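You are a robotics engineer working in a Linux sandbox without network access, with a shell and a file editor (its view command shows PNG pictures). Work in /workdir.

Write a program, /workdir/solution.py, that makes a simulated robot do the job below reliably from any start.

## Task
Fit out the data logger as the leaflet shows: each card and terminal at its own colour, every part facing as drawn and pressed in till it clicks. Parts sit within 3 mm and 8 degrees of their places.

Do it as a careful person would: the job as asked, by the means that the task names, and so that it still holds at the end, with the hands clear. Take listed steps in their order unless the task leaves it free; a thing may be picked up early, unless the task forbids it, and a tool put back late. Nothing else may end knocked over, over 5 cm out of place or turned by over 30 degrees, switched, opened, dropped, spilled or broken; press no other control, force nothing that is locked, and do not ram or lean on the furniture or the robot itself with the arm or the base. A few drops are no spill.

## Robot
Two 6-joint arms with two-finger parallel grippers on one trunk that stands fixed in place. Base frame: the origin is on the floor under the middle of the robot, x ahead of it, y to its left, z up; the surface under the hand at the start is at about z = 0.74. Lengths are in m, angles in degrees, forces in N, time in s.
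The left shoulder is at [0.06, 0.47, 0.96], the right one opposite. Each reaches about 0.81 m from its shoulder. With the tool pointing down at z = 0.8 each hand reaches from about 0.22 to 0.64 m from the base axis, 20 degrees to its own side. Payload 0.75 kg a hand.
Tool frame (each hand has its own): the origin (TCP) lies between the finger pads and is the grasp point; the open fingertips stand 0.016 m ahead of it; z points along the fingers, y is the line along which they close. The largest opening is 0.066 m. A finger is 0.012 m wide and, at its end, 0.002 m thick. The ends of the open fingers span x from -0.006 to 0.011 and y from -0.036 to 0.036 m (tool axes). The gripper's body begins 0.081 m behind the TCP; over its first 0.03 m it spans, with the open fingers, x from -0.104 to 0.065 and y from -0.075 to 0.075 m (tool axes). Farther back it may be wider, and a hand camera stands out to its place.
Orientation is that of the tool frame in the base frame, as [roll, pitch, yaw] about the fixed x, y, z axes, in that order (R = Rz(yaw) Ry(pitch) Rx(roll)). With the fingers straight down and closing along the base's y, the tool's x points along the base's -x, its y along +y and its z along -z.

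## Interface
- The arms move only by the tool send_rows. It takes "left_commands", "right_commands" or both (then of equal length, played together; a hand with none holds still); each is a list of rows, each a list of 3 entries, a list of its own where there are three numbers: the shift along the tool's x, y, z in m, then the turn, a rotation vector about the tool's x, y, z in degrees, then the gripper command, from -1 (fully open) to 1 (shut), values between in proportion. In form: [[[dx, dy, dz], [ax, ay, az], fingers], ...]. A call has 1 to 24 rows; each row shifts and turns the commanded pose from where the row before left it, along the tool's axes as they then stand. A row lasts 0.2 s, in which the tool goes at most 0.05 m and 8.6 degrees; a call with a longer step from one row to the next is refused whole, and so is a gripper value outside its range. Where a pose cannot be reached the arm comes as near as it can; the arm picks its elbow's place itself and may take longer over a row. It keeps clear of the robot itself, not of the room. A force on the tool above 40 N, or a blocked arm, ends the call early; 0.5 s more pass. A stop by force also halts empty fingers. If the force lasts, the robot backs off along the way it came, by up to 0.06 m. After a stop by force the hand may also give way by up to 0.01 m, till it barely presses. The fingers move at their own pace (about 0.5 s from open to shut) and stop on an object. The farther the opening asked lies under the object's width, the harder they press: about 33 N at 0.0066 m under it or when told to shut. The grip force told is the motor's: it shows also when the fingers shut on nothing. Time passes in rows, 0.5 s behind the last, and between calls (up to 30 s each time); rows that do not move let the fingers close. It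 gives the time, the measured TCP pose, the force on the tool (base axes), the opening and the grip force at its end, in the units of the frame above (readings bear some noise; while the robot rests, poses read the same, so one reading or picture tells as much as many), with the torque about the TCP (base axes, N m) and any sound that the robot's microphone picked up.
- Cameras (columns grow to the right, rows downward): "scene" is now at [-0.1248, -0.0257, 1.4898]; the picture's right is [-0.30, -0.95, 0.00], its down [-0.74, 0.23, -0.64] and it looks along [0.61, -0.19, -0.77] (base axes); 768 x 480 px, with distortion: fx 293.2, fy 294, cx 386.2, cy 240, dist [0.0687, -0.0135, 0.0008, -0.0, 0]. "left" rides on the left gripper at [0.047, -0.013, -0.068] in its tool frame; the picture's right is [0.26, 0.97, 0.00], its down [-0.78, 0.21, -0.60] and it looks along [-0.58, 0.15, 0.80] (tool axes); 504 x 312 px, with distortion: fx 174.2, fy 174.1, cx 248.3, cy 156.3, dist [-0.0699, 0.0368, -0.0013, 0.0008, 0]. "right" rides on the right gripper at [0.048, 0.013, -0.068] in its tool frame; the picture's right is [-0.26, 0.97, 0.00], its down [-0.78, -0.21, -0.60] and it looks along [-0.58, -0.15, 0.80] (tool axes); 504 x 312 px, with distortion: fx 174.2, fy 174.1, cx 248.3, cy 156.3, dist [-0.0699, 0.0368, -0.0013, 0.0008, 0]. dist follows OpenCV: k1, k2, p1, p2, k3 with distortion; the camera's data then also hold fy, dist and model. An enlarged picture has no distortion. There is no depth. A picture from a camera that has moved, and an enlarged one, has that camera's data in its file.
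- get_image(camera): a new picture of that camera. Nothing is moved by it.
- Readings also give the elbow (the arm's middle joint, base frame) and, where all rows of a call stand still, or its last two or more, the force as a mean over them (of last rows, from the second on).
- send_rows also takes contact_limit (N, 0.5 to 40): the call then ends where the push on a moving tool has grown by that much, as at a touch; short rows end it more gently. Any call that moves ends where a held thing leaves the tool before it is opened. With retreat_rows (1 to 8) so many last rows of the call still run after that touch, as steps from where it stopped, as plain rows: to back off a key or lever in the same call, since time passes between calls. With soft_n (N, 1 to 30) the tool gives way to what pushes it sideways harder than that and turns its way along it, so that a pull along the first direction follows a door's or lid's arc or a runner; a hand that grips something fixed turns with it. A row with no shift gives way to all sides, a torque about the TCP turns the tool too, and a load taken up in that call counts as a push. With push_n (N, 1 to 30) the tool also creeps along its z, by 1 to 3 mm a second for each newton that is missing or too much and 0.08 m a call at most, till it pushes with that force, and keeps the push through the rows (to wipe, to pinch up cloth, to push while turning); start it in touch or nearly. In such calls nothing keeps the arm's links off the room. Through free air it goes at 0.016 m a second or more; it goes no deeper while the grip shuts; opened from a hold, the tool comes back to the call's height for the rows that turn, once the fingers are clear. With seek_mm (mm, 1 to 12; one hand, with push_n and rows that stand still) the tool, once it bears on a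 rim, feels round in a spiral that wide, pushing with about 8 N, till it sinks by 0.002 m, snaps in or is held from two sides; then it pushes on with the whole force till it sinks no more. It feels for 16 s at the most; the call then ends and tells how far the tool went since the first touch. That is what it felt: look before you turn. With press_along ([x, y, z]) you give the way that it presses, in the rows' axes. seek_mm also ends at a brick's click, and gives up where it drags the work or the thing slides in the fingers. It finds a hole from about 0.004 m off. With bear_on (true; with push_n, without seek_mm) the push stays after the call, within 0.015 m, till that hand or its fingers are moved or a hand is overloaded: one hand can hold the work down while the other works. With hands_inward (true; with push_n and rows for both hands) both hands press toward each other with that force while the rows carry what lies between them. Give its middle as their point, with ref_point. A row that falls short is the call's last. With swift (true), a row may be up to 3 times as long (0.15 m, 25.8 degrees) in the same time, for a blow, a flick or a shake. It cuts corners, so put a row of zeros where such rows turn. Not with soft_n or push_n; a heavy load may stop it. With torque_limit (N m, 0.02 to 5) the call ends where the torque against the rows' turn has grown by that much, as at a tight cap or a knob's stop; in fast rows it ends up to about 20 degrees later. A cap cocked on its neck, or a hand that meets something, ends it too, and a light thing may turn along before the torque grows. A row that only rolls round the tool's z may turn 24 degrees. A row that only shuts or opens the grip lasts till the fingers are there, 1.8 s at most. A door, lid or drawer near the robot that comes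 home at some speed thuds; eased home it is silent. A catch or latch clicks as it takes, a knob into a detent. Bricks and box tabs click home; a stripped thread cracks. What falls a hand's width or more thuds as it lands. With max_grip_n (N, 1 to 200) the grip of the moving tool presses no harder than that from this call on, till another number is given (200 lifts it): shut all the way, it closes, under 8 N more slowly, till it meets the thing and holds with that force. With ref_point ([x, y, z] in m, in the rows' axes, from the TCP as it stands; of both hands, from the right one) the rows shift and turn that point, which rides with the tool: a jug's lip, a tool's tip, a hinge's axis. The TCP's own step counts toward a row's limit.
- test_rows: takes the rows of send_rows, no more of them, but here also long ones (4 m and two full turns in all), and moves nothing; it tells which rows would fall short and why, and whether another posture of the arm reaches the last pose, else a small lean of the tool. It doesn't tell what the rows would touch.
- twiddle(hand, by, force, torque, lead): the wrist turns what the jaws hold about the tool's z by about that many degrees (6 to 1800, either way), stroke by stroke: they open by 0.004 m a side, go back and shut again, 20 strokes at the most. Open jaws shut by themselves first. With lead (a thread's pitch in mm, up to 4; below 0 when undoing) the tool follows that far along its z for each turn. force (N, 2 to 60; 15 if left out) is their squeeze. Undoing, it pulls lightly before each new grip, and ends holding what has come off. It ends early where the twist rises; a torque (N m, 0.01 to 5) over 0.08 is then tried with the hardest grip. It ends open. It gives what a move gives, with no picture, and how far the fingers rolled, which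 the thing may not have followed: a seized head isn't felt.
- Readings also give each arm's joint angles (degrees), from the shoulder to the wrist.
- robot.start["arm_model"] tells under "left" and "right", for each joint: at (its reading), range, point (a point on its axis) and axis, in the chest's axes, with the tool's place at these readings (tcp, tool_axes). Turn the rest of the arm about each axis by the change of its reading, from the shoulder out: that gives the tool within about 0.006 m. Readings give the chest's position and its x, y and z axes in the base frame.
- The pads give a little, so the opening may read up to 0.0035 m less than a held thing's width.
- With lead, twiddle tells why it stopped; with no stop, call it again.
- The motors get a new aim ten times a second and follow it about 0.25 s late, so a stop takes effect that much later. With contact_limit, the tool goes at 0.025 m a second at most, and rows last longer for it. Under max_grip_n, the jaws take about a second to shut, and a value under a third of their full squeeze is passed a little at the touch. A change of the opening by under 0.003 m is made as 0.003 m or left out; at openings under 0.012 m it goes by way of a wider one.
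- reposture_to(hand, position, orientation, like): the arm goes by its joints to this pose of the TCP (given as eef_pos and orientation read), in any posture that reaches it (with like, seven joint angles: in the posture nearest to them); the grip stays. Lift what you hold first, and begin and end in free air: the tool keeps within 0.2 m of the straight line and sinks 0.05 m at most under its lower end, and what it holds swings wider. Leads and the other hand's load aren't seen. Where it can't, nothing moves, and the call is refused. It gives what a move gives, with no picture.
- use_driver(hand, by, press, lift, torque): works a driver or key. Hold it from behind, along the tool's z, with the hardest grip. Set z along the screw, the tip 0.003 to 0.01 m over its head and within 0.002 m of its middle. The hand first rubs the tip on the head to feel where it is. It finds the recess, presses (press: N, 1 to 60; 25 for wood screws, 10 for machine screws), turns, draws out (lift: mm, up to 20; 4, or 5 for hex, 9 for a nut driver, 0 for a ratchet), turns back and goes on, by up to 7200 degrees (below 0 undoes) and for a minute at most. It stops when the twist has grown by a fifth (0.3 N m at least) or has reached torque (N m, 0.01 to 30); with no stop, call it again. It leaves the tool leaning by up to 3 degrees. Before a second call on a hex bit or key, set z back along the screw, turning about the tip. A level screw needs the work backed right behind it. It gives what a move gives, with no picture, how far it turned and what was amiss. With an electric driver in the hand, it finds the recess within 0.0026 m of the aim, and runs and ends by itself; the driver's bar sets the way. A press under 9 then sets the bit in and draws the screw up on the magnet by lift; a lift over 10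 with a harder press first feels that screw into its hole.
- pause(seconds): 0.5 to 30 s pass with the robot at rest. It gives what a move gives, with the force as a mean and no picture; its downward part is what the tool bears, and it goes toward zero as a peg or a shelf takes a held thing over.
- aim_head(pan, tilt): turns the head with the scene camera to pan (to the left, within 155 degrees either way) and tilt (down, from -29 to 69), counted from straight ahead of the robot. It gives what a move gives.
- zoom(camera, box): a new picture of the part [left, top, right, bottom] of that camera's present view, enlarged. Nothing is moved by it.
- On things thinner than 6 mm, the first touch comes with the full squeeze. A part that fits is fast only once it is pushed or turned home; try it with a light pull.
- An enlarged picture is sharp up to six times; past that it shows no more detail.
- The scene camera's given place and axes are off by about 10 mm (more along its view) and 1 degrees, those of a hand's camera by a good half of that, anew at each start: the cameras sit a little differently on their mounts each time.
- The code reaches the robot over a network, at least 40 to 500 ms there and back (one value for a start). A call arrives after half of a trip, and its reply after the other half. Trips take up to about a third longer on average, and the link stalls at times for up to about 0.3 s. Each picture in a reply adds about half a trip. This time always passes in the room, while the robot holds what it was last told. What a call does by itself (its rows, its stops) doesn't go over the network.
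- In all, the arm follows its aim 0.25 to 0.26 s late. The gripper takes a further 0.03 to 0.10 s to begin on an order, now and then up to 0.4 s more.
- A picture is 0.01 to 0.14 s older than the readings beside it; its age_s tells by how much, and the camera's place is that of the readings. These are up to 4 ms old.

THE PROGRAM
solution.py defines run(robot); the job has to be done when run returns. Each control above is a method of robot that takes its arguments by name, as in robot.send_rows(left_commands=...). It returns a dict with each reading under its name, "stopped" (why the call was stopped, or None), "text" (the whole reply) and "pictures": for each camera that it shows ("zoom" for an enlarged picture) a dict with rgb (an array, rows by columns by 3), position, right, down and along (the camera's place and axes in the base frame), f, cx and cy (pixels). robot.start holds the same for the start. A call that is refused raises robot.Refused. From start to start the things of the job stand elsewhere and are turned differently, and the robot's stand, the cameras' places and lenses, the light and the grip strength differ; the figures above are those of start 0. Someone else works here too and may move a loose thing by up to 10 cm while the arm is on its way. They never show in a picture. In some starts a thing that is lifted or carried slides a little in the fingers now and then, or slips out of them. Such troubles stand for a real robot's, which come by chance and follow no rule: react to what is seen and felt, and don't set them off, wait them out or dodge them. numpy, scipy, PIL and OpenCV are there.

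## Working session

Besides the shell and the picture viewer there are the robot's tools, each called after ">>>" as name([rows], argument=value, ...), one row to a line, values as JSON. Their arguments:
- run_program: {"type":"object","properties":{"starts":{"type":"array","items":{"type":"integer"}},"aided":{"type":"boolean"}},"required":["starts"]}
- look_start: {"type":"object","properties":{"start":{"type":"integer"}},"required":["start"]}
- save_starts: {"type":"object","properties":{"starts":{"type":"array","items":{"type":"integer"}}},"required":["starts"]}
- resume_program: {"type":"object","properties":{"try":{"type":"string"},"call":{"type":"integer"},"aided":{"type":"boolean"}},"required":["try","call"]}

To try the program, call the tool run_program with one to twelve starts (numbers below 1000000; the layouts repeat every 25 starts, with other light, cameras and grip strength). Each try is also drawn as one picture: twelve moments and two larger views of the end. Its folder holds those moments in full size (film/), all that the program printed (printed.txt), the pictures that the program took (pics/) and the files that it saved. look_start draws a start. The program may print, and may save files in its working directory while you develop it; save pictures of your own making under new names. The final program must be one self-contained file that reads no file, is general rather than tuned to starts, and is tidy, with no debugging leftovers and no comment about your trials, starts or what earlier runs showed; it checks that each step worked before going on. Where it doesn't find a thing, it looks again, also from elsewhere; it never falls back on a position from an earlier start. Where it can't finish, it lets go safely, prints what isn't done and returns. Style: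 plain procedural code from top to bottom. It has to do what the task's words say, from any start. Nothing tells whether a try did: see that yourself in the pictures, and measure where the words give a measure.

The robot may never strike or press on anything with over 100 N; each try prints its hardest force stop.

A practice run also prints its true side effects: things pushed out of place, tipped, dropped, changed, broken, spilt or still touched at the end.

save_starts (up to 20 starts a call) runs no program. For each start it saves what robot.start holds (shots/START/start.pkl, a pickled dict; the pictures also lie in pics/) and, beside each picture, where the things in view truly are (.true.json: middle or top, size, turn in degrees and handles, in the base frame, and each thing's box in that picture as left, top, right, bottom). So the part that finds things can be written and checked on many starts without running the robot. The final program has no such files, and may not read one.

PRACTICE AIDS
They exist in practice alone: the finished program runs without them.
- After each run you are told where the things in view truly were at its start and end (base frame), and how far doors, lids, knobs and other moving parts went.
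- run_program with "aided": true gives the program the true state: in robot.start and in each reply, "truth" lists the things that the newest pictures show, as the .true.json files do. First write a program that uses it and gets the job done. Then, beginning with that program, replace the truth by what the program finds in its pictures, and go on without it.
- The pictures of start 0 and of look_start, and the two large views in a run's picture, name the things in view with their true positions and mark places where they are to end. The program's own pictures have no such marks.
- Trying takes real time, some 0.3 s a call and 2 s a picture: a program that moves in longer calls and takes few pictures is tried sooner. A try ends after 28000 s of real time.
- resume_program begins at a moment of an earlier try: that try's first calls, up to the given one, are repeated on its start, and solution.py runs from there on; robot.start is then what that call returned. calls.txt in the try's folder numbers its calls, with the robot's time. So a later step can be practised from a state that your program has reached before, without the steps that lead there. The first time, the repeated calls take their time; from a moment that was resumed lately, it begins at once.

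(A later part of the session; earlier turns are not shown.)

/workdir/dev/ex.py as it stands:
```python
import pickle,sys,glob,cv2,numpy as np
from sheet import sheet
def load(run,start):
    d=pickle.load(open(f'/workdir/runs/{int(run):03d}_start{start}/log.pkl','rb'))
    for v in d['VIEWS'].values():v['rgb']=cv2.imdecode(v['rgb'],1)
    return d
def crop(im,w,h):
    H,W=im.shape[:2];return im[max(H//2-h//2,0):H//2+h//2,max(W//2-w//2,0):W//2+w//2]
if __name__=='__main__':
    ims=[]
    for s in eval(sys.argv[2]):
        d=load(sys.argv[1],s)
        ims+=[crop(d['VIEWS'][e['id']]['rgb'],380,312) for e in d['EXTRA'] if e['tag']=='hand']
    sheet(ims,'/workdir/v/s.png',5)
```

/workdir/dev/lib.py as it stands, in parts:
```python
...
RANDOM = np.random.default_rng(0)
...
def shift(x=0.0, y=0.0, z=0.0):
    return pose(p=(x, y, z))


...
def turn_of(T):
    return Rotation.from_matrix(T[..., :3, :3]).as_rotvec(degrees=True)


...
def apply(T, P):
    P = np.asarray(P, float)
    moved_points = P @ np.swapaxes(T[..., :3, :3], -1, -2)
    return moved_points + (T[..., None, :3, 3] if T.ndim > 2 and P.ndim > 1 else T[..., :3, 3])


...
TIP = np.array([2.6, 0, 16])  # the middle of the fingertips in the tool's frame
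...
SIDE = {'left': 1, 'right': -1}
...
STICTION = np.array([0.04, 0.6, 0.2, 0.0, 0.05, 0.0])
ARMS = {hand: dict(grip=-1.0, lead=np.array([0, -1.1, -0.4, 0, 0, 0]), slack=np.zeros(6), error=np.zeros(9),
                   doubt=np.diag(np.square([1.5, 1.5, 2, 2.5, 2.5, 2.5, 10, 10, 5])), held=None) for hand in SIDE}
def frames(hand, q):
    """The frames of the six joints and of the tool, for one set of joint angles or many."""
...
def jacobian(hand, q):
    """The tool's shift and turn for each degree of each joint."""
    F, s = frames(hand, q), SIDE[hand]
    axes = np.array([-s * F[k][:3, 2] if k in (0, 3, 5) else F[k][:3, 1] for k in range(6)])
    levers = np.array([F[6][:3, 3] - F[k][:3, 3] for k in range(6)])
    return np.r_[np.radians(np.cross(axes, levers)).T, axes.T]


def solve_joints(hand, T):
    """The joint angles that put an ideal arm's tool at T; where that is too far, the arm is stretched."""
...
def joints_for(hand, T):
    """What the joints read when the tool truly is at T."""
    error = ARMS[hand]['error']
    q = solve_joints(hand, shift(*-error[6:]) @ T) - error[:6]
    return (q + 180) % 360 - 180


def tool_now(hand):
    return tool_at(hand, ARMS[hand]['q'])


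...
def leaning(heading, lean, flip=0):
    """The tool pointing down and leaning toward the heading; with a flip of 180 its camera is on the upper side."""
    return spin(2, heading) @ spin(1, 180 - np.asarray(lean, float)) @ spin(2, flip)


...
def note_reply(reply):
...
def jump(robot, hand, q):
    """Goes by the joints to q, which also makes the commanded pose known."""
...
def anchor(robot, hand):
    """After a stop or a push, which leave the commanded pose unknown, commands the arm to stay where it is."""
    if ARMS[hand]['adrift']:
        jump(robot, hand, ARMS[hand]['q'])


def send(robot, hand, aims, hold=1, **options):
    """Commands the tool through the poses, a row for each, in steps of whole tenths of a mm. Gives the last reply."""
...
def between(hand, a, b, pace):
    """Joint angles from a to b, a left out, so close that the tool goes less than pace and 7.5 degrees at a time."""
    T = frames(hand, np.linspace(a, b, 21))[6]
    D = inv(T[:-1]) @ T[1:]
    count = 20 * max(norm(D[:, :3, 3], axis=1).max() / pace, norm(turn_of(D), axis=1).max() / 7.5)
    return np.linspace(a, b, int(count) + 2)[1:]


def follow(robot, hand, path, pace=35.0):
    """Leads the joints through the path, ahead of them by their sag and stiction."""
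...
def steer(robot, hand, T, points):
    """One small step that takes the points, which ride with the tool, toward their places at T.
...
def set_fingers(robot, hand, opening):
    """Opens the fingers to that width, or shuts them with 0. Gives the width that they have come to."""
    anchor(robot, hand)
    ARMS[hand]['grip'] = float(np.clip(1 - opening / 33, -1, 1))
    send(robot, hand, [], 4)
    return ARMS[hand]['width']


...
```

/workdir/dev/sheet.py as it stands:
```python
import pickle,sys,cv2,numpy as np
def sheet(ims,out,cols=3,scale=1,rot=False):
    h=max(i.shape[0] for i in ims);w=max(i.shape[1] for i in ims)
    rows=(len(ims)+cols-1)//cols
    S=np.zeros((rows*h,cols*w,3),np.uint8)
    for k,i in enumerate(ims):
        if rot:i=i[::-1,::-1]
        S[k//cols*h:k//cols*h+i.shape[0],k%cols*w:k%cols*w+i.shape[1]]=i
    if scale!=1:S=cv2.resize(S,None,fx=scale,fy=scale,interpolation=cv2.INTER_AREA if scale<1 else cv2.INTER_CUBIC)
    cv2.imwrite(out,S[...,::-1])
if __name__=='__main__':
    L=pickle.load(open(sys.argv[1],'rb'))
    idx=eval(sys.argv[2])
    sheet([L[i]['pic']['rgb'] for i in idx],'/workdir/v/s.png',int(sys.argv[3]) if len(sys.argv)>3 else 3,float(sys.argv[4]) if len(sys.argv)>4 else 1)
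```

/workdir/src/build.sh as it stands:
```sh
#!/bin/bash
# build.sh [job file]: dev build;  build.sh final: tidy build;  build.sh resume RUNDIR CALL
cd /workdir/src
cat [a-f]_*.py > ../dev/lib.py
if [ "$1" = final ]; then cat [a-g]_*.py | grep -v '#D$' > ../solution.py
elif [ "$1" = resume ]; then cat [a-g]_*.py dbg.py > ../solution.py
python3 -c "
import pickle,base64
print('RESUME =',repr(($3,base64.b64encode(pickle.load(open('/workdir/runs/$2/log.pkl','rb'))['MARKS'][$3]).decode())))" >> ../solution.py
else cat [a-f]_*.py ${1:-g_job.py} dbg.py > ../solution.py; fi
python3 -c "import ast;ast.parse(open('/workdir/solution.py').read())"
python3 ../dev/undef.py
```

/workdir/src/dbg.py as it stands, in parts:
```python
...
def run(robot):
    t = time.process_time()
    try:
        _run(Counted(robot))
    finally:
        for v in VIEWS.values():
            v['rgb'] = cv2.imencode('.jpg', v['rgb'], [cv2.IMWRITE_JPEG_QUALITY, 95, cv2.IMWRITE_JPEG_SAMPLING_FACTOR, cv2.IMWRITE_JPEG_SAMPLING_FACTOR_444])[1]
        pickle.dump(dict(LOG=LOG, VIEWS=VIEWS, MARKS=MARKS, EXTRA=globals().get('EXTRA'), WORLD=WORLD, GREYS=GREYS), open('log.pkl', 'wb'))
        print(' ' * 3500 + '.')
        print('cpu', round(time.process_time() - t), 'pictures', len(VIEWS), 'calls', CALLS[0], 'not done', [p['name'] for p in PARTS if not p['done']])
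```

```bash
cd /workdir/src; cat > t4.py <<'E'
STIFFNESS = np.array([6, 4.8, 4, 1, 2.5, 1])
DATA = []
EXTRA = dict(data=DATA)
def rec(hand, reply, tag, **k):
    arm = ARMS[hand]
    DATA.append(dict(tag=tag, hand=hand, c=solve_joints(hand, arm['aim']), q=arm['q'], W=np.r_[reply[hand + '_force'], reply[hand + '_torque']], **k))
def torque(hand, r):
    J0 = jacobian(hand, ARMS[hand]['q'])
    return np.degrees(J0[:3].T @ r[hand + '_force']) / 1000 + J0[3:].T @ r[hand + '_torque']
def run(robot):
    note_reply(robot.start)
    yc = 5 if abs(robot.start['left_eef_pos'][0] - 0.3308) < 0.001 else -95
    for hand, s in SIDE.items():
        jump(robot, hand, joints_for(hand, shift(310, 480 * s, 1030) @ leaning(0, 0, 0)))
    for hand, s in SIDE.items():
        arm = ARMS[hand]
        set_fingers(robot, hand, 0)
        for xyz, head, lean, flip in (((551, 10 * s, 900), 0, 48, 0), ((493, 60 * s, 900), -60 * s, 40, 0)):
            T = shift(*xyz) @ leaning(head, lean, flip) @ shift(*-TIP)
            q0 = joints_for(hand, T)
            follow(robot, hand, [q0 - [0, 10, 0, 0, 0, 0], q0])
            for k in range(45):
                d = np.array([0.1, 0.15, 0.2, 0.3, 0.3, 0.3]) * RANDOM.normal(size=6) + [0, 0.9 * np.sin(k / 2.5), 0.5 * np.sin(k / 1.7), 0, 0, 0]
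                c = q0 + arm['lead'] + d
                r = send(robot, hand, frames(hand, between(hand, solve_joints(hand, arm['aim']), c, 8))[6], 2); rec(hand, r, 'free')
        follow(robot, hand, [joints_for(hand, shift(310, 480 * s, 1030) @ leaning(0, 0, 0))])
        for xyz, head, lean, flip in {'left': [((450, yc + 130, 748), 0, 45, 0), ((400, 120, 740), -50, 20, 0)], 'right': [((350, -100, 740), 10, 30, 0)]}[hand]:
            T = shift(*xyz) @ leaning(head, lean, flip) @ shift(*-TIP)
            follow(robot, hand, [joints_for(hand, shift(z=140) @ T)])
            follow(robot, hand, [joints_for(hand, shift(z=50) @ T)])
            behind = 0
            for k in range(30):
                z = tool_now(hand)[2, 3]
                r = steer(robot, hand, shift(z=z - 3 - T[2, 3]) @ T, np.array([TIP])); rec(hand, r, 'down')
                behind = behind + 1 if z - tool_now(hand)[2, 3] < 1 else 0
                if behind >= 2 and r[hand + '_force'][2] > 4.5: break
            q0 = arm['q']; T0 = tool_now(hand)
            J = jacobian(hand, q0); J[:3] += np.radians(np.cross(J[3:].T, T0[:3, :3] @ TIP)).T
            lead = solve_joints(hand, arm['aim']) - q0 + torque(hand, r) / STIFFNESS
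            print(hand, xyz, 'lead', lead, 'q', q0, 'z', apply(T0, TIP))
            if np.abs(lead).max() < 3:
              for F in [(0, 0, -3), (0, 0, -6), (0, 0, -12), (4, 0, -12), (0, 4, -12), (-4, 0, -12), (0, -4, -12), (0, 0, -12), (0, 0, -20), (0, 0, -28), (8, 0, -25), (0, 8, -25), (-8, 0, -25), (0, -8, -25), (0, 0, -15), (0, 0, -5), (0, 0, 0)]:
                c = q0 + lead + np.degrees(J[:3].T @ F) / 1000 / STIFFNESS + STICTION * np.sign(-J[2]) * [0, 1, 0, 0, 0, 0]
                r = send(robot, hand, frames(hand, between(hand, solve_joints(hand, arm['aim']), c, 4))[6], 2); rec(hand, r, 'load', F=F)
                print('   ', F, arm['force'], (apply(tool_now(hand), TIP) - apply(T0, TIP)).round(1), turn_of(tool_now(hand) @ inv(T0)).round(1))
                anchor(robot, hand)
            for k in range(8):
                z = tool_now(hand)[2, 3]
                r = steer(robot, hand, shift(z=z + 4 - T[2, 3]) @ T, np.array([TIP])); rec(hand, r, 'up')
            follow(robot, hand, [joints_for(hand, shift(z=140) @ T)])
        follow(robot, hand, [joints_for(hand, shift(310, 480 * s, 1030) @ leaning(0, 0, 0))])
E
sed -i "s/print(' ' \* 3500 + '.')/print('.')/" dbg.py; ./build.sh t4.py >/dev/null; sed -i 's/^print("unused local.*//' ../dev/undef.py; cat ../dev/undef.py
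```

```text
import ast,builtins,symtable,sys
src=open('/workdir/solution.py').read()
top=symtable.symtable(src,'s','exec')
defined={s.get_name() for s in top.get_symbols() if s.is_assigned() or s.is_imported() or s.is_namespace()}|set(dir(builtins))
used=set()
def walk(t):
    for s in t.get_symbols():
        if s.is_referenced() and (s.is_global() or t is top):
            used.add(s.get_name())
            if s.get_name() not in defined: print('UNDEFINED',s.get_name(),'in',t.get_name())
        if t is not top and s.is_local() and s.is_assigned() and not s.is_referenced() and s.get_name()!='_' and not any(s.get_name() in c.get_identifiers() for c in t.get_children()): print('unused local',s.get_name(),'in',t.get_name())
    for c in t.get_children(): walk(c)
walk(top)
print('unused globals',sorted(defined-used-set(dir(builtins))-{'run'}))
```

>>> run_program(starts=[1,7])

```text
start 1: the program ran to its end; ended at 429 s after 333 calls; force stops 0; side effects: none; picture: runs/024_start1/film.png
truly, at the start (base frame, m): power card middle [0.543, 0.187, 0.785], turned -90.0 degrees; processor card middle [0.543, 0.267, 0.785], turned -90.0 degrees; input card middle [0.543, 0.147, 0.785], turned -90.0 degrees; memory card middle [0.543, 0.227, 0.785], turned -90.0 degrees; card retainer middle [0.652, -0.186, 0.753], turned -77.0 degrees; radio module middle [0.645, -0.318, 0.752], turned -79.0 degrees; two way terminal middle [0.435, -0.209, 0.754], turned -17.0 degrees; three way terminal middle [0.455, -0.064, 0.754], turned -84.0 degrees; four way terminal middle [0.438, -0.272, 0.754], turned 99.0 degrees; logger chassis middle [0.543, 0.005, 0.793], turned -90.0 degrees; logger assembly jig middle [0.535, 0.005, 0.755], turned -90.0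 degrees; red work t-shirt middle [0.527, -0.462, 0.784], its own corners (two of the hem, then the upper outer ends) [[0.434, -0.47, 0.743], [0.537, -0.444, 0.742], [0.446, -0.587, 0.752], [0.459, -0.403, 0.741]], the middle of its top edge [0.636, -0.493, 0.744], 12% lying open
truly, at the end (base frame, m): power card middle [0.543, 0.187, 0.785], turned -90.0 degrees; processor card middle [0.543, 0.267, 0.785], turned -90.0 degrees; input card middle [0.543, 0.147, 0.785], turned -90.0 degrees; memory card middle [0.543, 0.227, 0.785], turned -90.0 degrees; card retainer middle [0.652, -0.186, 0.753], turned -77.0 degrees; radio module middle [0.645, -0.318, 0.752], turned -79.0 degrees; two way terminal middle [0.435, -0.209, 0.754], turned -17.0 degrees; three way terminal middle [0.455, -0.064, 0.754], turned -84.0 degrees; four way terminal middle [0.438, -0.272, 0.754], turned 99.0 degrees; red work t-shirt middle [0.527, -0.462, 0.784], its own corners (two of the hem, then the upper outer ends) [[0.434, -0.47, 0.743], [0.537, -0.444, 0.742], [0.446, -0.587, 0.752], [0.459, -0.403, 0.741]], the middle of its top edge [0.636, -0.493, 0.744], 12% lying open
.  0.1 0. ] [-0.1 -0.1  0. ]
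    (0, 0, -12) [-6.5  6.  23. ] [0.  0.1 0. ] [-0.  -0.1  0. ]
    (4, 0, -12) [-6.6  5.2 21.5] [ 0.   0.1 -0.1] [-0.1 -0.1 -0.2]
    (0, 4, -12) [-4.   2.4 25.1] [ 0.   0.2 -0.1] [-0.1 -0.2 -0.3]
    (-4, 0, -12) [-1.8  3.3 23.2] [-0.1  0.2  0. ] [-0.1 -0.2 -0.3]
    (0, -4, -12) [-5.7  6.4 21.2] [-0.1  0.1  0. ] [-0.1 -0.2 -0.3]
    (0, 0, -12) [-2.4  3.3 21.9] [0.  0.1 0. ] [-0.2 -0.1 -0.2]
    (0, 0, -20) [-3.5  2.9 27.3] [-0.   0.1  0. ] [-0.2 -0.3 -0.3]
    (0, 0, -28) [-2.8  1.2 35. ] [ 0.   0.3 -0.1] [-0.  -0.4 -0.2]
    (8, 0, -25) [-6.3  3.8 35.5] [ 0.1  0.1 -0.1] [-0.  -0.4 -0.2]
    (0, 8, -25) [-1.2 -0.5 35.1] [ 0.1  0.2 -0.1] [-0.2 -0.3 -0.3]
    (-8, 0, -25) [ 0.9 -0.3 33. ] [-0.   0.3  0. ] [-0.2 -0.3 -0.3]
    (0, -8, -25) [-5.7  7.1 33.9] [ 0.1  0.2 -0.1] [-0.3 -0.3 -0.2]
    (0, 0, -15) [-4.8  5.5 24.8] [-0.1  0.1  0. ] [-0.2 -0.2 -0.2]
    (0, 0, -5) [-4.8  3.6 15.7] [-0.1  0.1  0. ] [-0.1 -0.2 -0.3]
    (0, 0, 0) [-5.3  4.3  7.1] [-0.2 -0.   0.1] [-0.1 -0.2 -0.4]
right (350, -100, 740) lead [-0.11 -0.6  -0.42 -0.31 -0.02  0.64] q [ 61.98  34.64 109.45 -57.95  27.31 101.84] z [350.62 -98.66 742.38]
    (0, 0, -3) [-3.8 -4.2 12.6] [ 0.1  0.  -0.1] [ 0.1  0.  -0. ]
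    (0, 0, -6) [-4.5 -6.5 16. ] [ 0.2  0.  -0.1] [ 0.1 -0.3 -0.3]
    (0, 0, -12) [-4.3 -3.6 23.3] [ 0.3 -0.1 -0.1] [ 0.1 -0.3 -0.3]
    (4, 0, -12) [-3.2 -3.1 19. ] [ 0.1 -0.1 -0.1] [ 0.1 -0.1 -0.2]
    (0, 4, -12) [-5.7 -6.4 22.6] [ 0.2 -0.  -0.1] [ 0.1  0.  -0.3]
    (-4, 0, -12) [ 1.9  1.5 15.8] [ 0.1 -0.2  0. ] [ 0.3 -0.1 -0.2]
    (0, -4, -12) [-2.   1.  21.3] [ 0.2 -0.3 -0.1] [ 0.3 -0.3 -0.4]
    (0, 0, -12) [-2.4 -4.3 20.7] [ 0.2 -0.1 -0.1] [ 0.1  0.  -0.3]
    (0, 0, -20) [-1.8 -2.6 25.6] [ 0.2 -0.2 -0.1] [ 0.1 -0.1 -0.2]
    (0, 0, -28) [-1.2  0.8 33.5] [ 0.4 -0.3 -0.1] [ 0.2 -0.3 -0.4]
    (8, 0, -25) [-7.4 -4.8 28.6] [ 0.3 -0.1 -0.1] [-0.2 -0.1 -0.4]
    (0, 8, -25) [ -8.2 -10.4  35.9] [ 0.4 -0.1 -0.2] [-0.1 -0.1 -0.4]
    (-8, 0, -25) [ 1.7 -0.1 33.8] [ 0.4 -0.3 -0.1] [ 0.1  0.  -0.4]
    (0, -8, -25) [ 1.1  7.5 33.1] [ 0.4 -0.4 -0.1] [ 0.2 -0.1 -0.5]
    (0, 0, -15) [-2.1 -1.1 22.3] [ 0.2 -0.1 -0.1] [ 0.1  0.  -0.4]
    (0, 0, -5) [-3.4 -2.6 13.2] [ 0.1 -0.  -0.1] [-0.1 -0.  -0.3]
    (0, 0, 0) [-4.  -5.2  6.8] [0.5 0.4 0. ] [ 0.  -0.2 -0.4]
.
cpu 1 pictures 0 calls 333 not done ['memory card', 'input card', 'processor card', 'power card', 'card retainer', 'radio module', 'two way terminal', 'three way terminal', 'four way terminal']

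start 7: the program ran to its end; ended at 458 s after 333 calls; force stops 0; side effects: none; picture: runs/024_start7/film.png
truly, at the start (base frame, m): power card middle [0.543, 0.087, 0.785], turned -90.0 degrees; processor card middle [0.543, 0.167, 0.785], turned -90.0 degrees; input card middle [0.543, 0.047, 0.785], turned -90.0 degrees; memory card middle [0.543, 0.127, 0.785], turned -90.0 degrees; card retainer middle [0.535, -0.362, 0.753], turned 88.0 degrees; radio module middle [0.565, -0.238, 0.76], turned 56.0 degrees; two way terminal middle [0.449, -0.347, 0.754], turned 19.0 degrees; three way terminal middle [0.505, -0.264, 0.754], turned -70.0 degrees; four way terminal middle [0.404, -0.391, 0.751], turned 68.0 degrees; red work t-shirt middle [0.527, -0.562, 0.784], its own corners (two of the hem, then the upper outer ends) [[0.433, -0.57, 0.743], [0.537, -0.544, 0.742], [0.446, -0.687, 0.752], [0.459, -0.503, 0.741]], the middle of its top edge [0.636, -0.594, 0.744], 12% lying open; logger chassis middle [0.543, -0.095, 0.793], turned -90.0 degrees; logger assembly jig middle [0.535, -0.095, 0.755], turned -90.0 degrees
truly, at the end (base frame, m): power card middle [0.543, 0.087, 0.785], turned -90.0 degrees; processor card middle [0.543, 0.167, 0.785], turned -90.0 degrees; input card middle [0.543, 0.047, 0.785], turned -90.0 degrees; memory card middle [0.543, 0.127, 0.785], turned -90.0 degrees; card retainer middle [0.535, -0.362, 0.753], turned 88.0 degrees; radio module middle [0.565, -0.238, 0.76], turned 56.0 degrees; two way terminal middle [0.449, -0.347, 0.754], turned 19.0 degrees; three way terminal middle [0.505, -0.264, 0.754], turned -70.0 degrees; four way terminal middle [0.404, -0.391, 0.751], turned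 69.0 degrees; red work t-shirt middle [0.527, -0.562, 0.784], its own corners (two of the hem, then the upper outer ends) [[0.433, -0.57, 0.743], [0.537, -0.544, 0.742], [0.446, -0.687, 0.752], [0.459, -0.503, 0.741]], the middle of its top edge [0.636, -0.594, 0.744], 12% lying open
 0.1] [ 0.1 -0.1 -0.3]
    (0, 0, -12) [-3.6  4.6 18.4] [-0.1  0.1  0. ] [-0.1 -0.1 -0.2]
    (4, 0, -12) [-5.7  5.9 17.6] [-0.1  0.1  0. ] [ 0.1 -0.1 -0.3]
    (0, 4, -12) [-2.4  1.8 18.3] [-0.2  0.1  0. ] [ 0.1 -0.1 -0.3]
    (-4, 0, -12) [-0.3  1.  18.7] [-0.2  0.   0. ] [ 0.2 -0.2 -0.2]
    (0, -4, -12) [-5.9  7.8 18.2] [-0.1  0.1  0. ] [-0.1 -0.1 -0.2]
    (0, 0, -12) [-2.1  2.4 19.7] [-0.1  0.1  0. ] [-0.1 -0.1 -0.2]
    (0, 0, -20) [-0.9  1.5 25.4] [-0.2  0.1 -0.1] [ 0.  -0.2 -0.2]
    (0, 0, -28) [ 0.3  0.8 38.1] [-0.   0.  -0.3] [-0.2 -0.3 -0.2]
    (8, 0, -25) [-7.3  5.  25.8] [-0.1  0.1 -0.1] [ 0.  -0.3 -0.2]
    (0, 8, -25) [ 1.8 -2.  35.8] [-0.1  0.2 -0.3] [ 0.  -0.3 -0.2]
    (-8, 0, -25) [ 3.5 -2.1 32.8] [-0.1  0.1 -0.2] [-0.3 -0.1 -0.2]
    (0, -8, -25) [-4.4  6.9 27. ] [-0.1  0.1 -0.1] [-0.1  0.  -0.2]
    (0, 0, -15) [-2.4  3.8 22.2] [-0.1  0.1  0. ] [-0.  -0.1 -0.3]
    (0, 0, -5) [-4.2  3.8  8.8] [-0.3  0.1  0.2] [ 0.1 -0.1 -0.2]
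    (0, 0, 0) [-1.   0.2  2.7] [ 0.2 -0.8  0.4] [-0.4 -0.2 -0.1]
right (350, -100, 740) lead [-0.29 -0.65 -0.09 -0.02 -0.12  0.68] q [ 62.04  34.57 109.63 -58.06  27.42 102.12] z [350.03 -99.7  742.28]
    (0, 0, -3) [-1.1 -2.2 10.2] [-0.4 -0.1  0.2] [ 0.2  0.1 -0.3]
    (0, 0, -6) [-4.5 -1.  15.2] [-0.4 -0.2  0. ] [ 0.4 -0.  -0.6]
    (0, 0, -12) [-2.  -1.9 18.5] [-0.5 -0.1 -0.1] [ 0.3  0.1 -0.5]
    (4, 0, -12) [-4.7 -3.5 20.2] [-0.3 -0.1 -0. ] [ 0.2  0.1 -0.4]
    (0, 4, -12) [-3.9 -4.4 20.2] [-0.3  0.  -0. ] [ 0.2  0.1 -0.4]
    (-4, 0, -12) [-1.4 -1.6 23.2] [-0.4  0.  -0.1] [ 0.3  0.  -0.4]
    (0, -4, -12) [-0.1  2.6 20.6] [-0.5 -0.1 -0.1] [ 0.3  0.  -0.4]
    (0, 0, -12) [-1.9 -2.7 19.4] [-0.5 -0.1 -0. ] [ 0.2  0.2 -0.4]
    (0, 0, -20) [-0.6  0.8 25.6] [-0.5 -0.1 -0.2] [ 0.4  0.2 -0.6]
    (0, 0, -28) [-1.2  1.2 37.1] [-0.4 -0.1 -0.6] [ 0.5  0.2 -0.6]
    (8, 0, -25) [-4.8 -1.9 29.8] [-0.3 -0.3 -0.5] [ 0.3  0.  -0.4]
    (0, 8, -25) [-3.6 -7.3 30.3] [-0.3 -0.1 -0.4] [ 0.2  0.1 -0.4]
    (-8, 0, -25) [ 3.   4.5 34.5] [-0.4 -0.1 -0.5] [ 0.3  0.2 -0.4]
    (0, -8, -25) [ 3.6  9.4 32.6] [-0.5 -0.3 -0.6] [ 0.3  0.2 -0.5]
    (0, 0, -15) [ 0.  -1.3 20.9] [-0.4 -0.3 -0.3] [ 0.3  0.1 -0.6]
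    (0, 0, -5) [-2.5 -2.5 13.4] [-0.3 -0.4 -0.1] [ 0.3  0.2 -0.5]
    (0, 0, 0) [-2.2 -3.6  8.4] [-0.4 -0.2  0.2] [ 0.2  0.1 -0.4]
.
cpu 1 pictures 0 calls 333 not done ['memory card', 'input card', 'processor card', 'power card', 'card retainer', 'radio module', 'two way terminal', 'three way terminal', 'four way terminal']
```

```bash
cd /workdir/dev; sed -i "s/print('.')/print(' ' * 2500 + '.')/" ../src/dbg.py; sed -i "s/if t is not top and s.is_local()/if 0 and s.is_local()/" undef.py; cat > f2.py <<'E'
from ex import *
from lib import *
np.set_printoptions(precision=2,suppress=True,linewidth=200)
def tau(r):
    J=jacobian(r['hand'],r['q']);return np.degrees(J[:3].T@r['W'][:3])/1000+J[3:].T@r['W'][3:]
for s in (1,7):
    D=load(24,s)['EXTRA']['data'];groups=[];last=None
    for r in D:
        if last is None or r['tag']!=last['tag'] or np.abs(r['q']-last['q']).max()>8: groups.append([])
        groups[-1].append(r);last=r
    for g in groups:
        if g[0]['tag'] in('up','down'):continue
        e=np.array([r['c']-r['q'] for r in g]);t=np.array([tau(r) for r in g]);q=np.array([r['q'] for r in g])
        fits=[np.polyfit(-t[:,i],e[:,i],1) for i in range(6)]
        res=np.array([np.std(e[:,i]-np.polyval(fits[i],-t[:,i])) for i in range(6)])
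        print(s,g[0]['hand'][0],g[0]['tag'],q[0].round(),'K',np.array([1/f[0] for f in fits]),'lead',np.array([f[1] for f in fits]),'res',res)
        if g[0]['tag']=='free':
            dq=np.diff(q,axis=0)
            for nm,x in(('e',e),('tau',-t)):
                print('     ',nm,'up',np.array([x[1:,i][dq[:,i]>.08].mean() for i in range(6)]),'dn',np.array([x[1:,i][dq[:,i]<-.08].mean() for i in range(6)]),'sd',np.array([x[1:,i][dq[:,i]>.08].std() for i in range(6)]))
E
python3 f2.py 2>&1| sed -e 's/  */ /g'
```

```text
/workdir/dev/f2.py:20: RuntimeWarning: Mean of empty slice.
 print(' ',nm,'up',np.array([x[1:,i][dq[:,i]>.08].mean() for i in range(6)]),'dn',np.array([x[1:,i][dq[:,i]<-.08].mean() for i in range(6)]),'sd',np.array([x[1:,i][dq[:,i]>.08].std() for i in range(6)]))
numpy/_core/_methods.py:144: RuntimeWarning: invalid value encountered in scalar divide
 ret = ret.dtype.type(ret / rcount)
numpy/_core/_methods.py:222: RuntimeWarning: Degrees of freedom <= 0 for slice
 ret = _var(a, axis=axis, dtype=dtype, out=out, ddof=ddof,
numpy/_core/_methods.py:180: RuntimeWarning: invalid value encountered in divide
 arrmean = um.true_divide(arrmean, div, out=arrmean,
numpy/_core/_methods.py:214: RuntimeWarning: invalid value encountered in scalar divide
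 ret = ret.dtype.type(ret / rcount)
1 l free [ 55. 51. 49. -46. 57. 72.] K [-165.34 1.99 28.8 1.95 19.97 1.09] lead [-0.01 -1.25 -0.35 -0.34 -0.15 0.1 ] res [0.12 0.57 0.34 0.23 0.24 0.25]
 e up [ nan -0.83 -0.4 -0.25 -0.25 0.05] dn [-0.18 -1.74 -0.25 -0.37 -0.12 0.12] sd [ nan 0.3 0.33 0.2 0.22 0.22]
 tau up [ nan -0.07 0.8 0. -0.45 0.01] dn [-0.17 -0.25 -0.62 -0.05 0.54 -0.02] sd [ nan 0.56 0.98 0.17 0.95 0.04]
1 l free [ 39. 28. 87. 27. 30. -41.] K [11.96 1.82 3.92 1.24 11.97 0.52] lead [-0.03 -0.96 -0.39 0.18 -0.21 -0.11] res [0.1 0.44 0.23 0.33 0.23 0.37]
 e up [ nan -0.49 -0.07 0.1 -0.2 -0.29] dn [-0.11 -1.85 -0.61 0.29 -0.21 0.06] sd [ nan 0.23 0.22 0.33 0.22 0.32]
 tau up [ nan 0.3 1.11 0.04 0.02 -0.01] dn [-0.33 -1.17 -0.88 -0.02 0.15 0.01] sd [ nan 0.7 0.41 0.08 0.58 0.03]
1 l load [ 54. 40. 106. -89. 34. 131.] K [12.15 5.32 5.09 1.05 2.27 0.26] lead [-0.03 -0.49 -0.25 -0.34 0.16 0.11] res [0.1 0.16 0.11 0.28 0.23 0.32]
1 l load [ 45. 35. 104. 5. 21. -9.] K [1.66 4.74 4.94 1.73 2.18 1.25] lead [-0.01 -0.72 -0.39 -0.2 -0.19 0.23] res [0.13 0.14 0.15 0.3 0.11 0.34]
1 r free [ 54. 52. 49. -45. 57. 72.] K [43.82 2.46 5.99 5.46 22.72 0.66] lead [-0.02 -1.33 -0.42 -0.3 -0.11 0.04] res [0.08 0.52 0.5 0.21 0.3 0.31]
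 e up [ nan -1.09 -0.38 -0.28 -0.13 0.03] dn [-0.12 -1.83 -0.42 -0.35 -0.1 0.09] sd [ nan 0.48 0.54 0.2 0.29 0.26]
 tau up [ nan -0.01 0.66 -0.05 0.02 -0.01] dn [-1.05 -0.75 -0.58 0.01 0.41 0.01] sd [ nan 0.87 0.98 0.15 1.13 0.03]
1 r free [ 39. 28. 87. 28. 30. -42.] K [184.31 1.72 5.05 1.55 6.33 0.29] lead [ 0.01 -0.94 -0.46 0.04 -0.14 0.07] res [0.1 0.32 0.28 0.34 0.21 0.32]
 e up [-0.01 -0.43 -0.33 -0.1 -0.1 -0.14] dn [ 0.01 -1.92 -0.72 0.25 -0.15 0.22] sd [0. 0.11 0.35 0.27 0.18 0.32]
 tau up [ 0.03 0.69 0.69 0.02 -0.07 -0.03] dn [ 0.09 -1.04 -0.97 0.01 0.04 0.02] sd [0.38 0.62 0.73 0.08 0.47 0.03]
1 r load [ 62. 35. 109. -58. 27. 102.] K [2.74 4.97 5.39 1.11 2.09 0.3 ] lead [-0.03 -0.57 -0.21 -0.02 0.1 -0.09] res [0.16 0.17 0.19 0.42 0.17 0.43]
7 l free [ 54. 51. 49. -46. 56. 72.] K [-154.75 2.05 6.89 2.57 26.99 0.93] lead [-0.02 -1.25 -0.45 -0.29 -0.1 0.04] res [0.1 0.54 0.24 0.22 0.22 0.18]
 e up [ 0.08 -0.81 -0.4 -0.18 -0.14 -0.03] dn [-0.14 -1.99 -0.45 -0.33 -0.14 0.05] sd [0.06 0.52 0.33 0.23 0.15 0.18]
 tau up [-0.07 0.31 0.29 0.06 0.12 -0.01] dn [ 0.22 -1.01 -0.04 -0.16 0.61 0. ] sd [0.33 0.78 1.06 0.13 1.08 0.04]
7 l free [ 39. 28. 87. 28. 30. -41.] K [ 29.64 1.75 4.02 -28.37 6.93 0.27] lead [ 0.03 -0.94 -0.45 0.16 -0.13 -0.08] res [0.08 0.36 0.17 0.3 0.2 0.31]
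 e up [ 0.02 -0.38 -0.33 0.06 -0.09 -0.19] dn [ 0. -1.99 -0.73 0.22 -0.18 0.08] sd [0. 0.07 0.23 0.25 0.19 0.34]
 tau up [-0.12 0.4 0.54 0.03 0.12 -0.02] dn [-0.02 -1.33 -0.82 -0.02 0.06 0.02] sd [0. 0.61 0.69 0.07 0.36 0.04]
7 l load [ 61. 51. 81. -66. 42. 110.] K [17.29 5.04 4.54 1.14 2.24 1.01] lead [-0.05 -0.77 -0.4 -0.42 0.03 0.14] res [0.09 0.15 0.14 0.17 0.17 0.19]
7 l load [ 45. 34. 104. 5. 21. -10.] K [ 1.65 5.6 5.86 -1.97 2.37 0.23] lead [ 0.07 -0.49 -0.14 0.01 -0.21 -0.04] res [0.19 0.22 0.15 0.36 0.11 0.39]
7 r free [ 54. 51. 49. -46. 57. 72.] K [196.11 1.77 11.89 2.47 21.28 -2.21] lead [-0.04 -1.19 -0.57 -0.23 -0.02 0.02] res [0.08 0.55 0.29 0.23 0.24 0.22]
 e up [ nan -0.61 -0.49 -0.2 0.01 -0.03] dn [ nan -1.94 -0.65 -0.38 -0. 0.05] sd [ nan 0.23 0.28 0.18 0.25 0.19]
 tau up [ nan 0.21 0.72 0.04 0.01 -0. ] dn [ nan -0.97 -0.68 -0.07 0.15 0.01] sd [ nan 0.59 1.09 0.19 1. 0.02]
7 r free [ 39. 28. 87. 28. 30. -42.] K [-93.04 1.58 5.17 1.17 4.05 0.45] lead [-0.03 -0.87 -0.46 0.02 -0.13 0.04] res [0.08 0.33 0.18 0.28 0.22 0.3 ]
 e up [ 0.02 -0.33 -0.3 -0.05 -0.16 -0.13] dn [ nan -1.99 -0.7 0.17 -0.14 0.19] sd [0. 0.08 0.16 0.31 0.19 0.25]
 tau up [ 0.47 0.54 0.62 0.03 -0.08 -0.01] dn [ nan -1.09 -1.22 0.02 0.12 0.03] sd [0. 0.46 0.47 0.05 0.48 0.04]
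7 r load [ 62. 35. 110. -58. 27. 102.] K [3.04 5.3 5.39 1.03 1.96 0.48] lead [-0.18 -0.49 -0.13 -0.22 0.07 0.03] res [0.17 0.12 0.08 0.27 0.13 0.27]
```

```bash
cd /workdir/dev; cat > f3.py <<'E'
from ex import *
from lib import *
np.set_printoptions(precision=2,suppress=True,linewidth=200)
def tau(r):
    J=jacobian(r['hand'],r['q']);return np.degrees(J[:3].T@r['W'][:3])/1000+J[3:].T@r['W'][3:]
D=load(24,1)['EXTRA']['data']
g=D[45:75];q0=g[0]['q']
for r in g: print((r['c']-q0)[1:3],(r['q']-q0)[1:3],'e',(r['c']-r['q'])[1:3],'tau',-tau(r)[1:3],r['W'][:3])
print()
g=[r for r in D[90:] if r['hand']=='left'][:50];q0=g[0]['q']
for r in g: print(r['tag'],'q',(r['q']-q0)[1:3],'e',(r['c']-r['q'])[1:3],'tau',-tau(r)[1:3],r['W'][:3],r.get('F',''))
E
python3 f3.py | sed -e 's/  */ /g'
```

```text
[-0.3 -1.06] [0. 0.] e [-0.3 -1.06] tau [-0.47 -1.41] [-3.6 2.6 -0.6]
[-0.22 -0.88] [-0.02 0.06] e [-0.2 -0.95] tau [0.46 0.16] [-0.6 0.1 0.9]
[ 0.1 -1.02] [ 0.26 -0.01] e [-0.16 -1.01] tau [ 0.21 -1.12] [-3.4 3.4 1. ]
[ 0.5 -0.66] [ 0.9 -0.06] e [-0.41 -0.59] tau [-0.27 -1.42] [-4. 3.1 -0.2]
[ 0.53 -0.61] [ 1. -0.12] e [-0.46 -0.49] tau [ 0.84 -0.22] [-2.3 1.8 1.9]
[ 0.47 -0.7 ] [ 0.94 -0.01] e [-0.47 -0.69] tau [-0.14 -0.06] [ 0.2 0. -0.2]
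[ 0.05 -1.08] [ 1.02 -0.39] e [-0.97 -0.69] tau [-0.99 -1.88] [-3.9 2.8 -1.2]
[-0.32 -1.11] [ 1. -0.46] e [-1.32 -0.65] tau [-0.51 0.49] [ 3.2 -1.5 -1. ]
[-0.41 -1.33] [ 0.99 -0.6 ] e [-1.41 -0.74] tau [-1.54 -1.36] [-1.6 0.4 -2.7]
[-0.87 -1.24] [ 0.96 -0.84] e [-1.83 -0.4 ] tau [-1.11 -0.46] [ 1.1 -0.1 -2.2]
[-1.37 -0.97] [ 0.69 -0.85] e [-2.06 -0.13] tau [-0.93 0.81] [ 5. -3.2 -1.8]
[-1.48 -0.56] [ 0.51 -0.7 ] e [-2. 0.14] tau [-0.74 1.47] [ 6.2 -5.2 -1.6]
[-1.31 -0.61] [ 0.48 -0.56] e [-1.79 -0.05] tau [-0.26 1.66] [ 6.2 -4.1 -0.9]
[-1.15 -0.72] [ 0.45 -0.48] e [-1.6 -0.24] tau [-0.29 0.84] [ 3.2 -2.5 -0.9]
[-1.04 -0.5 ] [ 0.42 -0.39] e [-1.45 -0.12] tau [-0.48 1.19] [ 4.6 -3.6 -1.5]
[-0.41 -0.44] [ 0.39 -0.23] e [-0.8 -0.21] tau [0.85 1.36] [ 2.3 -2.4 1.4]
[-0.44 -1.06] [ 0.37 -0.41] e [-0.81 -0.65] tau [ 0.09 -0.94] [-3.5 2.2 0.3]
[ 0.19 -1.39] [ 0.42 -0.43] e [-0.23 -0.96] tau [-0.05 -0.97] [-2.9 2.1 0.4]
[ 0.42 -1.58] [ 0.9 -0.67] e [-0.47 -0.9 ] tau [ 0.18 -0.97] [-3.5 2.3 0.9]
[ 0.35 -1.61] [ 0.93 -0.76] e [-0.58 -0.84] tau [-0.22 -0.89] [-2.4 1.7 -0.1]
[ 0.36 -1.32] [ 0.96 -0.9 ] e [-0.6 -0.41] tau [ 0.04 -0.83] [-2.4 2.8 0.1]
[ 0.15 -0.93] [ 0.91 -0.86] e [-0.76 -0.07] tau [-0.12 -1.05] [-3.6 2. -0.1]
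[ 0.39 -0.99] [ 0.93 -0.86] e [-0.54 -0.13] tau [ 0.7 -0.14] [-2.4 1.1 1.2]
[-0.23 -0.48] [ 0.96 -0.75] e [-1.19 0.26] tau [0.76 1.2 ] [ 1.5 -2.2 0.8]
[-0.58 -0.5 ] [ 0.94 -0.5 ] e [-1.52 -0. ] tau [-0.29 0.94] [ 3. -3.2 -1.1]
[-0.73 -0.28] [ 0.89 -0.25] e [-1.62 -0.02] tau [-0.45 1.29] [ 5.1 -3.4 -1.6]
[-1.23 -0.48] [ 0.82 -0.23] e [-2.04 -0.25] tau [-0.45 1.34] [ 5.5 -3.9 -1.1]
[-1.25 -1.02] [ 0.7 -0.39] e [-1.95 -0.63] tau [-1.72 -0.43] [ 2.9 -1.2 -3. ]
[-1.42 -1.1 ] [ 0.4 -0.51] e [-1.82 -0.59] tau [-1.41 0. ] [ 3.1 -1.9 -2.9]
[-0.99 -1.52] [ 0.39 -0.9 ] e [-1.38 -0.62] tau [-1.55 -1.13] [-0.2 0.6 -2.8]

down q [0. 0.] e [-0.6 0.55] tau [0.93 0.91] [ 1. -1.1 1.6] 
down q [0.07 0.28] e [-0.36 0.39] tau [0.62 0.31] [0.2 0.3 1.3] 
down q [0.48 0.36] e [-0.36 0.32] tau [1.46 1.05] [ 0.2 -1. 2.8] 
down q [0.84 0.72] e [-0.3 -0.05] tau [1.21 0.99] [ 0.3 -1.3 2.2] 
down q [1.26 0.71] e [-0.31 -0.04] tau [1.41 0.89] [ 0. -0.6 2.8] 
down q [1.53 0.8 ] e [-0.16 -0.12] tau [1.12 0.82] [-0.2 -1.1 2.1] 
down q [2.15 0.8 ] e [-0.32 -0.12] tau [0.96 0.32] [-1.2 -0.1 2.3] 
down q [2.66 0.92] e [-0.38 -0.25] tau [1.29 0.99] [-0.3 -1.5 2.3] 
down q [2.95 1.07] e [-0.26 -0.41] tau [1.11 1. ] [ 0.1 -1.7 1.8] 
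down q [3.46 0.97] e [-0.34 -0.3 ] tau [1.32 0.61] [-0.3 0.2 2.8] 
down q [3.86 1.01] e [-0.29 -0.33] tau [ 0.81 -0.15] [-1.6 1.2 2.5] 
down q [4.28 1.06] e [-0.25 -0.37] tau [ 0.5 -0.09] [-1.6 0.3 1.5] 
down q [4.62 1.05] e [-0.11 -0.37] tau [1.25 0.08] [-1.3 1.6 3.3] 
down q [5.13 0.96] e [-0.18 -0.29] tau [ 0.88 -0.12] [-1.3 1.5 2.6] 
down q [5.46 0.99] e [-0.07 -0.31] tau [0.79 0.27] [-1.8 -0.7 1.8] 
down q [5.95 1.02] e [-0.12 -0.35] tau [0.72 0.05] [-0.7 0.9 1.9] 
down q [6.21 0.97] e [ 0.09 -0.29] tau [2.81 1.19] [-0.8 0.7 6. ] 
down q [6.26 0.97] e [ 0.43 -0.29] tau [3.54 1.13] [-1.1 2.3 8.1] 
load q [6.45 0.78] e [ 0.41 -0.18] tau [3.68 0.92] [-2. 2.8 8.8] (0, 0, -3)
load q [6.6 0.55] e [0.57 0.25] tau [5.45 1.95] [-1.7 2.7 12.1] (0, 0, -6)
load q [6.66 0.52] e [1.15 0.67] tau [8.96 4.54] [-0.3 0.4 18.1] (0, 0, -12)
load q [6.69 0.45] e [1.02 0.49] tau [7.7 3.27] [-1. 2.6 16.4] (4, 0, -12)
load q [6.69 0.53] e [1.25 0.99] tau [10.27 6.02] [ 1. -2.1 19.6] (0, 4, -12)
load q [6.68 0.69] e [1.23 0.74] tau [9.28 5.31] [ 1.5 -1. 17.9] (-4, 0, -12)
load q [6.59 0.53] e [1.08 0.33] tau [7.99 3.33] [-2.3 1.9 17.2] (0, -4, -12)
load q [6.66 0.56] e [1.14 0.65] tau [8.38 5.28] [ 2.1 -2.4 15.5] (0, 0, -12)
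load q [6.59 0.64] e [2.05 1.1 ] tau [12.84 7.06] [ 0.7 -1.1 25.2] (0, 0, -20)
load q [6.55 0.76] e [2.94 1.49] tau [17.4 9.6] [ 1.1 -1.4 34.1] (0, 0, -28)
load q [6.58 0.73] e [2.38 0.85] tau [13.67 6.39] [-1.1 2.4 28.4] (8, 0, -25)
load q [6.63 0.75] e [2.82 1.96] tau [17.96 10.61] [ 3.3 -3.1 34.3] (0, 8, -25)
load q [6.64 0.68] e [2.73 1.84] tau [18.75 10.15] [ 0.3 -1.5 37.1] (-8, 0, -25)
load q [6.68 0.39] e [2.21 1.01] tau [13.57 5.89] [-2.6 3.4 28.7] (0, -8, -25)
load q [6.74 0.37] e [1.39 1.02] tau [11.27 6.58] [ 1.6 -1.8 21.5] (0, 0, -15)
load q [6.73 0.23] e [0.34 0.51] tau [5.09 2.85] [ 0.1 -0.8 9.9] (0, 0, -5)
load q [6.7 0.39] e [-0.15 0.02] tau [2.97 1.5 ] [-0.2 0.1 6. ] (0, 0, 0)
up q [6.38 0.36] e [-1.69 0.04] tau [-0.98 0.84] [ 3.1 -3.6 -3.8] 
up q [5.95 0.58] e [-1.82 -0.18] tau [-1.54 0.06] [ 2.3 -2. -4.3] 
up q [5.23 0.7 ] e [-1.62 -0.3 ] tau [-1.2 0.15] [ 1.5 -2.2 -3.5] 
up q [4.66 0.73] e [-1.55 -0.33] tau [-1. 0.88] [ 2.5 -4.2 -3.9] 
up q [4.15 0.71] e [-1.59 -0.3 ] tau [-1.7 -0.13] [ 2.1 -1.9 -4.4] 
up q [3.55 0.73] e [-1.51 -0.32] tau [-1.15 0.43] [ 1.7 -3.4 -3.6] 
up q [2.88 0.81] e [-1.41 -0.4 ] tau [-1.42 0.65] [ 2.6 -4.3 -4.6] 
up q [2.67 0.71] e [-1.78 -0.3 ] tau [-1.62 -0.73] [-0.4 -0.9 -3.5] 
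down q [-5.19 -1.29] e [-0.08 -0.14] tau [0.59 0.42] [-0.2 -0.8 1.4] 
down q [-4.87 -0.98] e [-0.01 -0.41] tau [0.7 0.62] [ 0.9 -0.4 1.5] 
down q [-4.25 -0.95] e [-0.21 -0.44] tau [ 0.53 -0.08] [-0.3 1.2 1.8] 
down q [-3.75 -1.04] e [-0.26 -0.35] tau [0.9 0.56] [0.6 0.1 2.1] 
down q [-3.28 -1.01] e [-0.33 -0.4 ] tau [ 0.71 -0.01] [-0.8 0.9 2.2] 
down q [-2.87 -1. ] e [-0.3 -0.42] tau [0.91 0.04] [-1.3 0.8 2.6] 
down q [-2.31 -1.02] e [-0.44 -0.4 ] tau [ 0.75 -0.66] [-2.2 2.6 3.1] 
```

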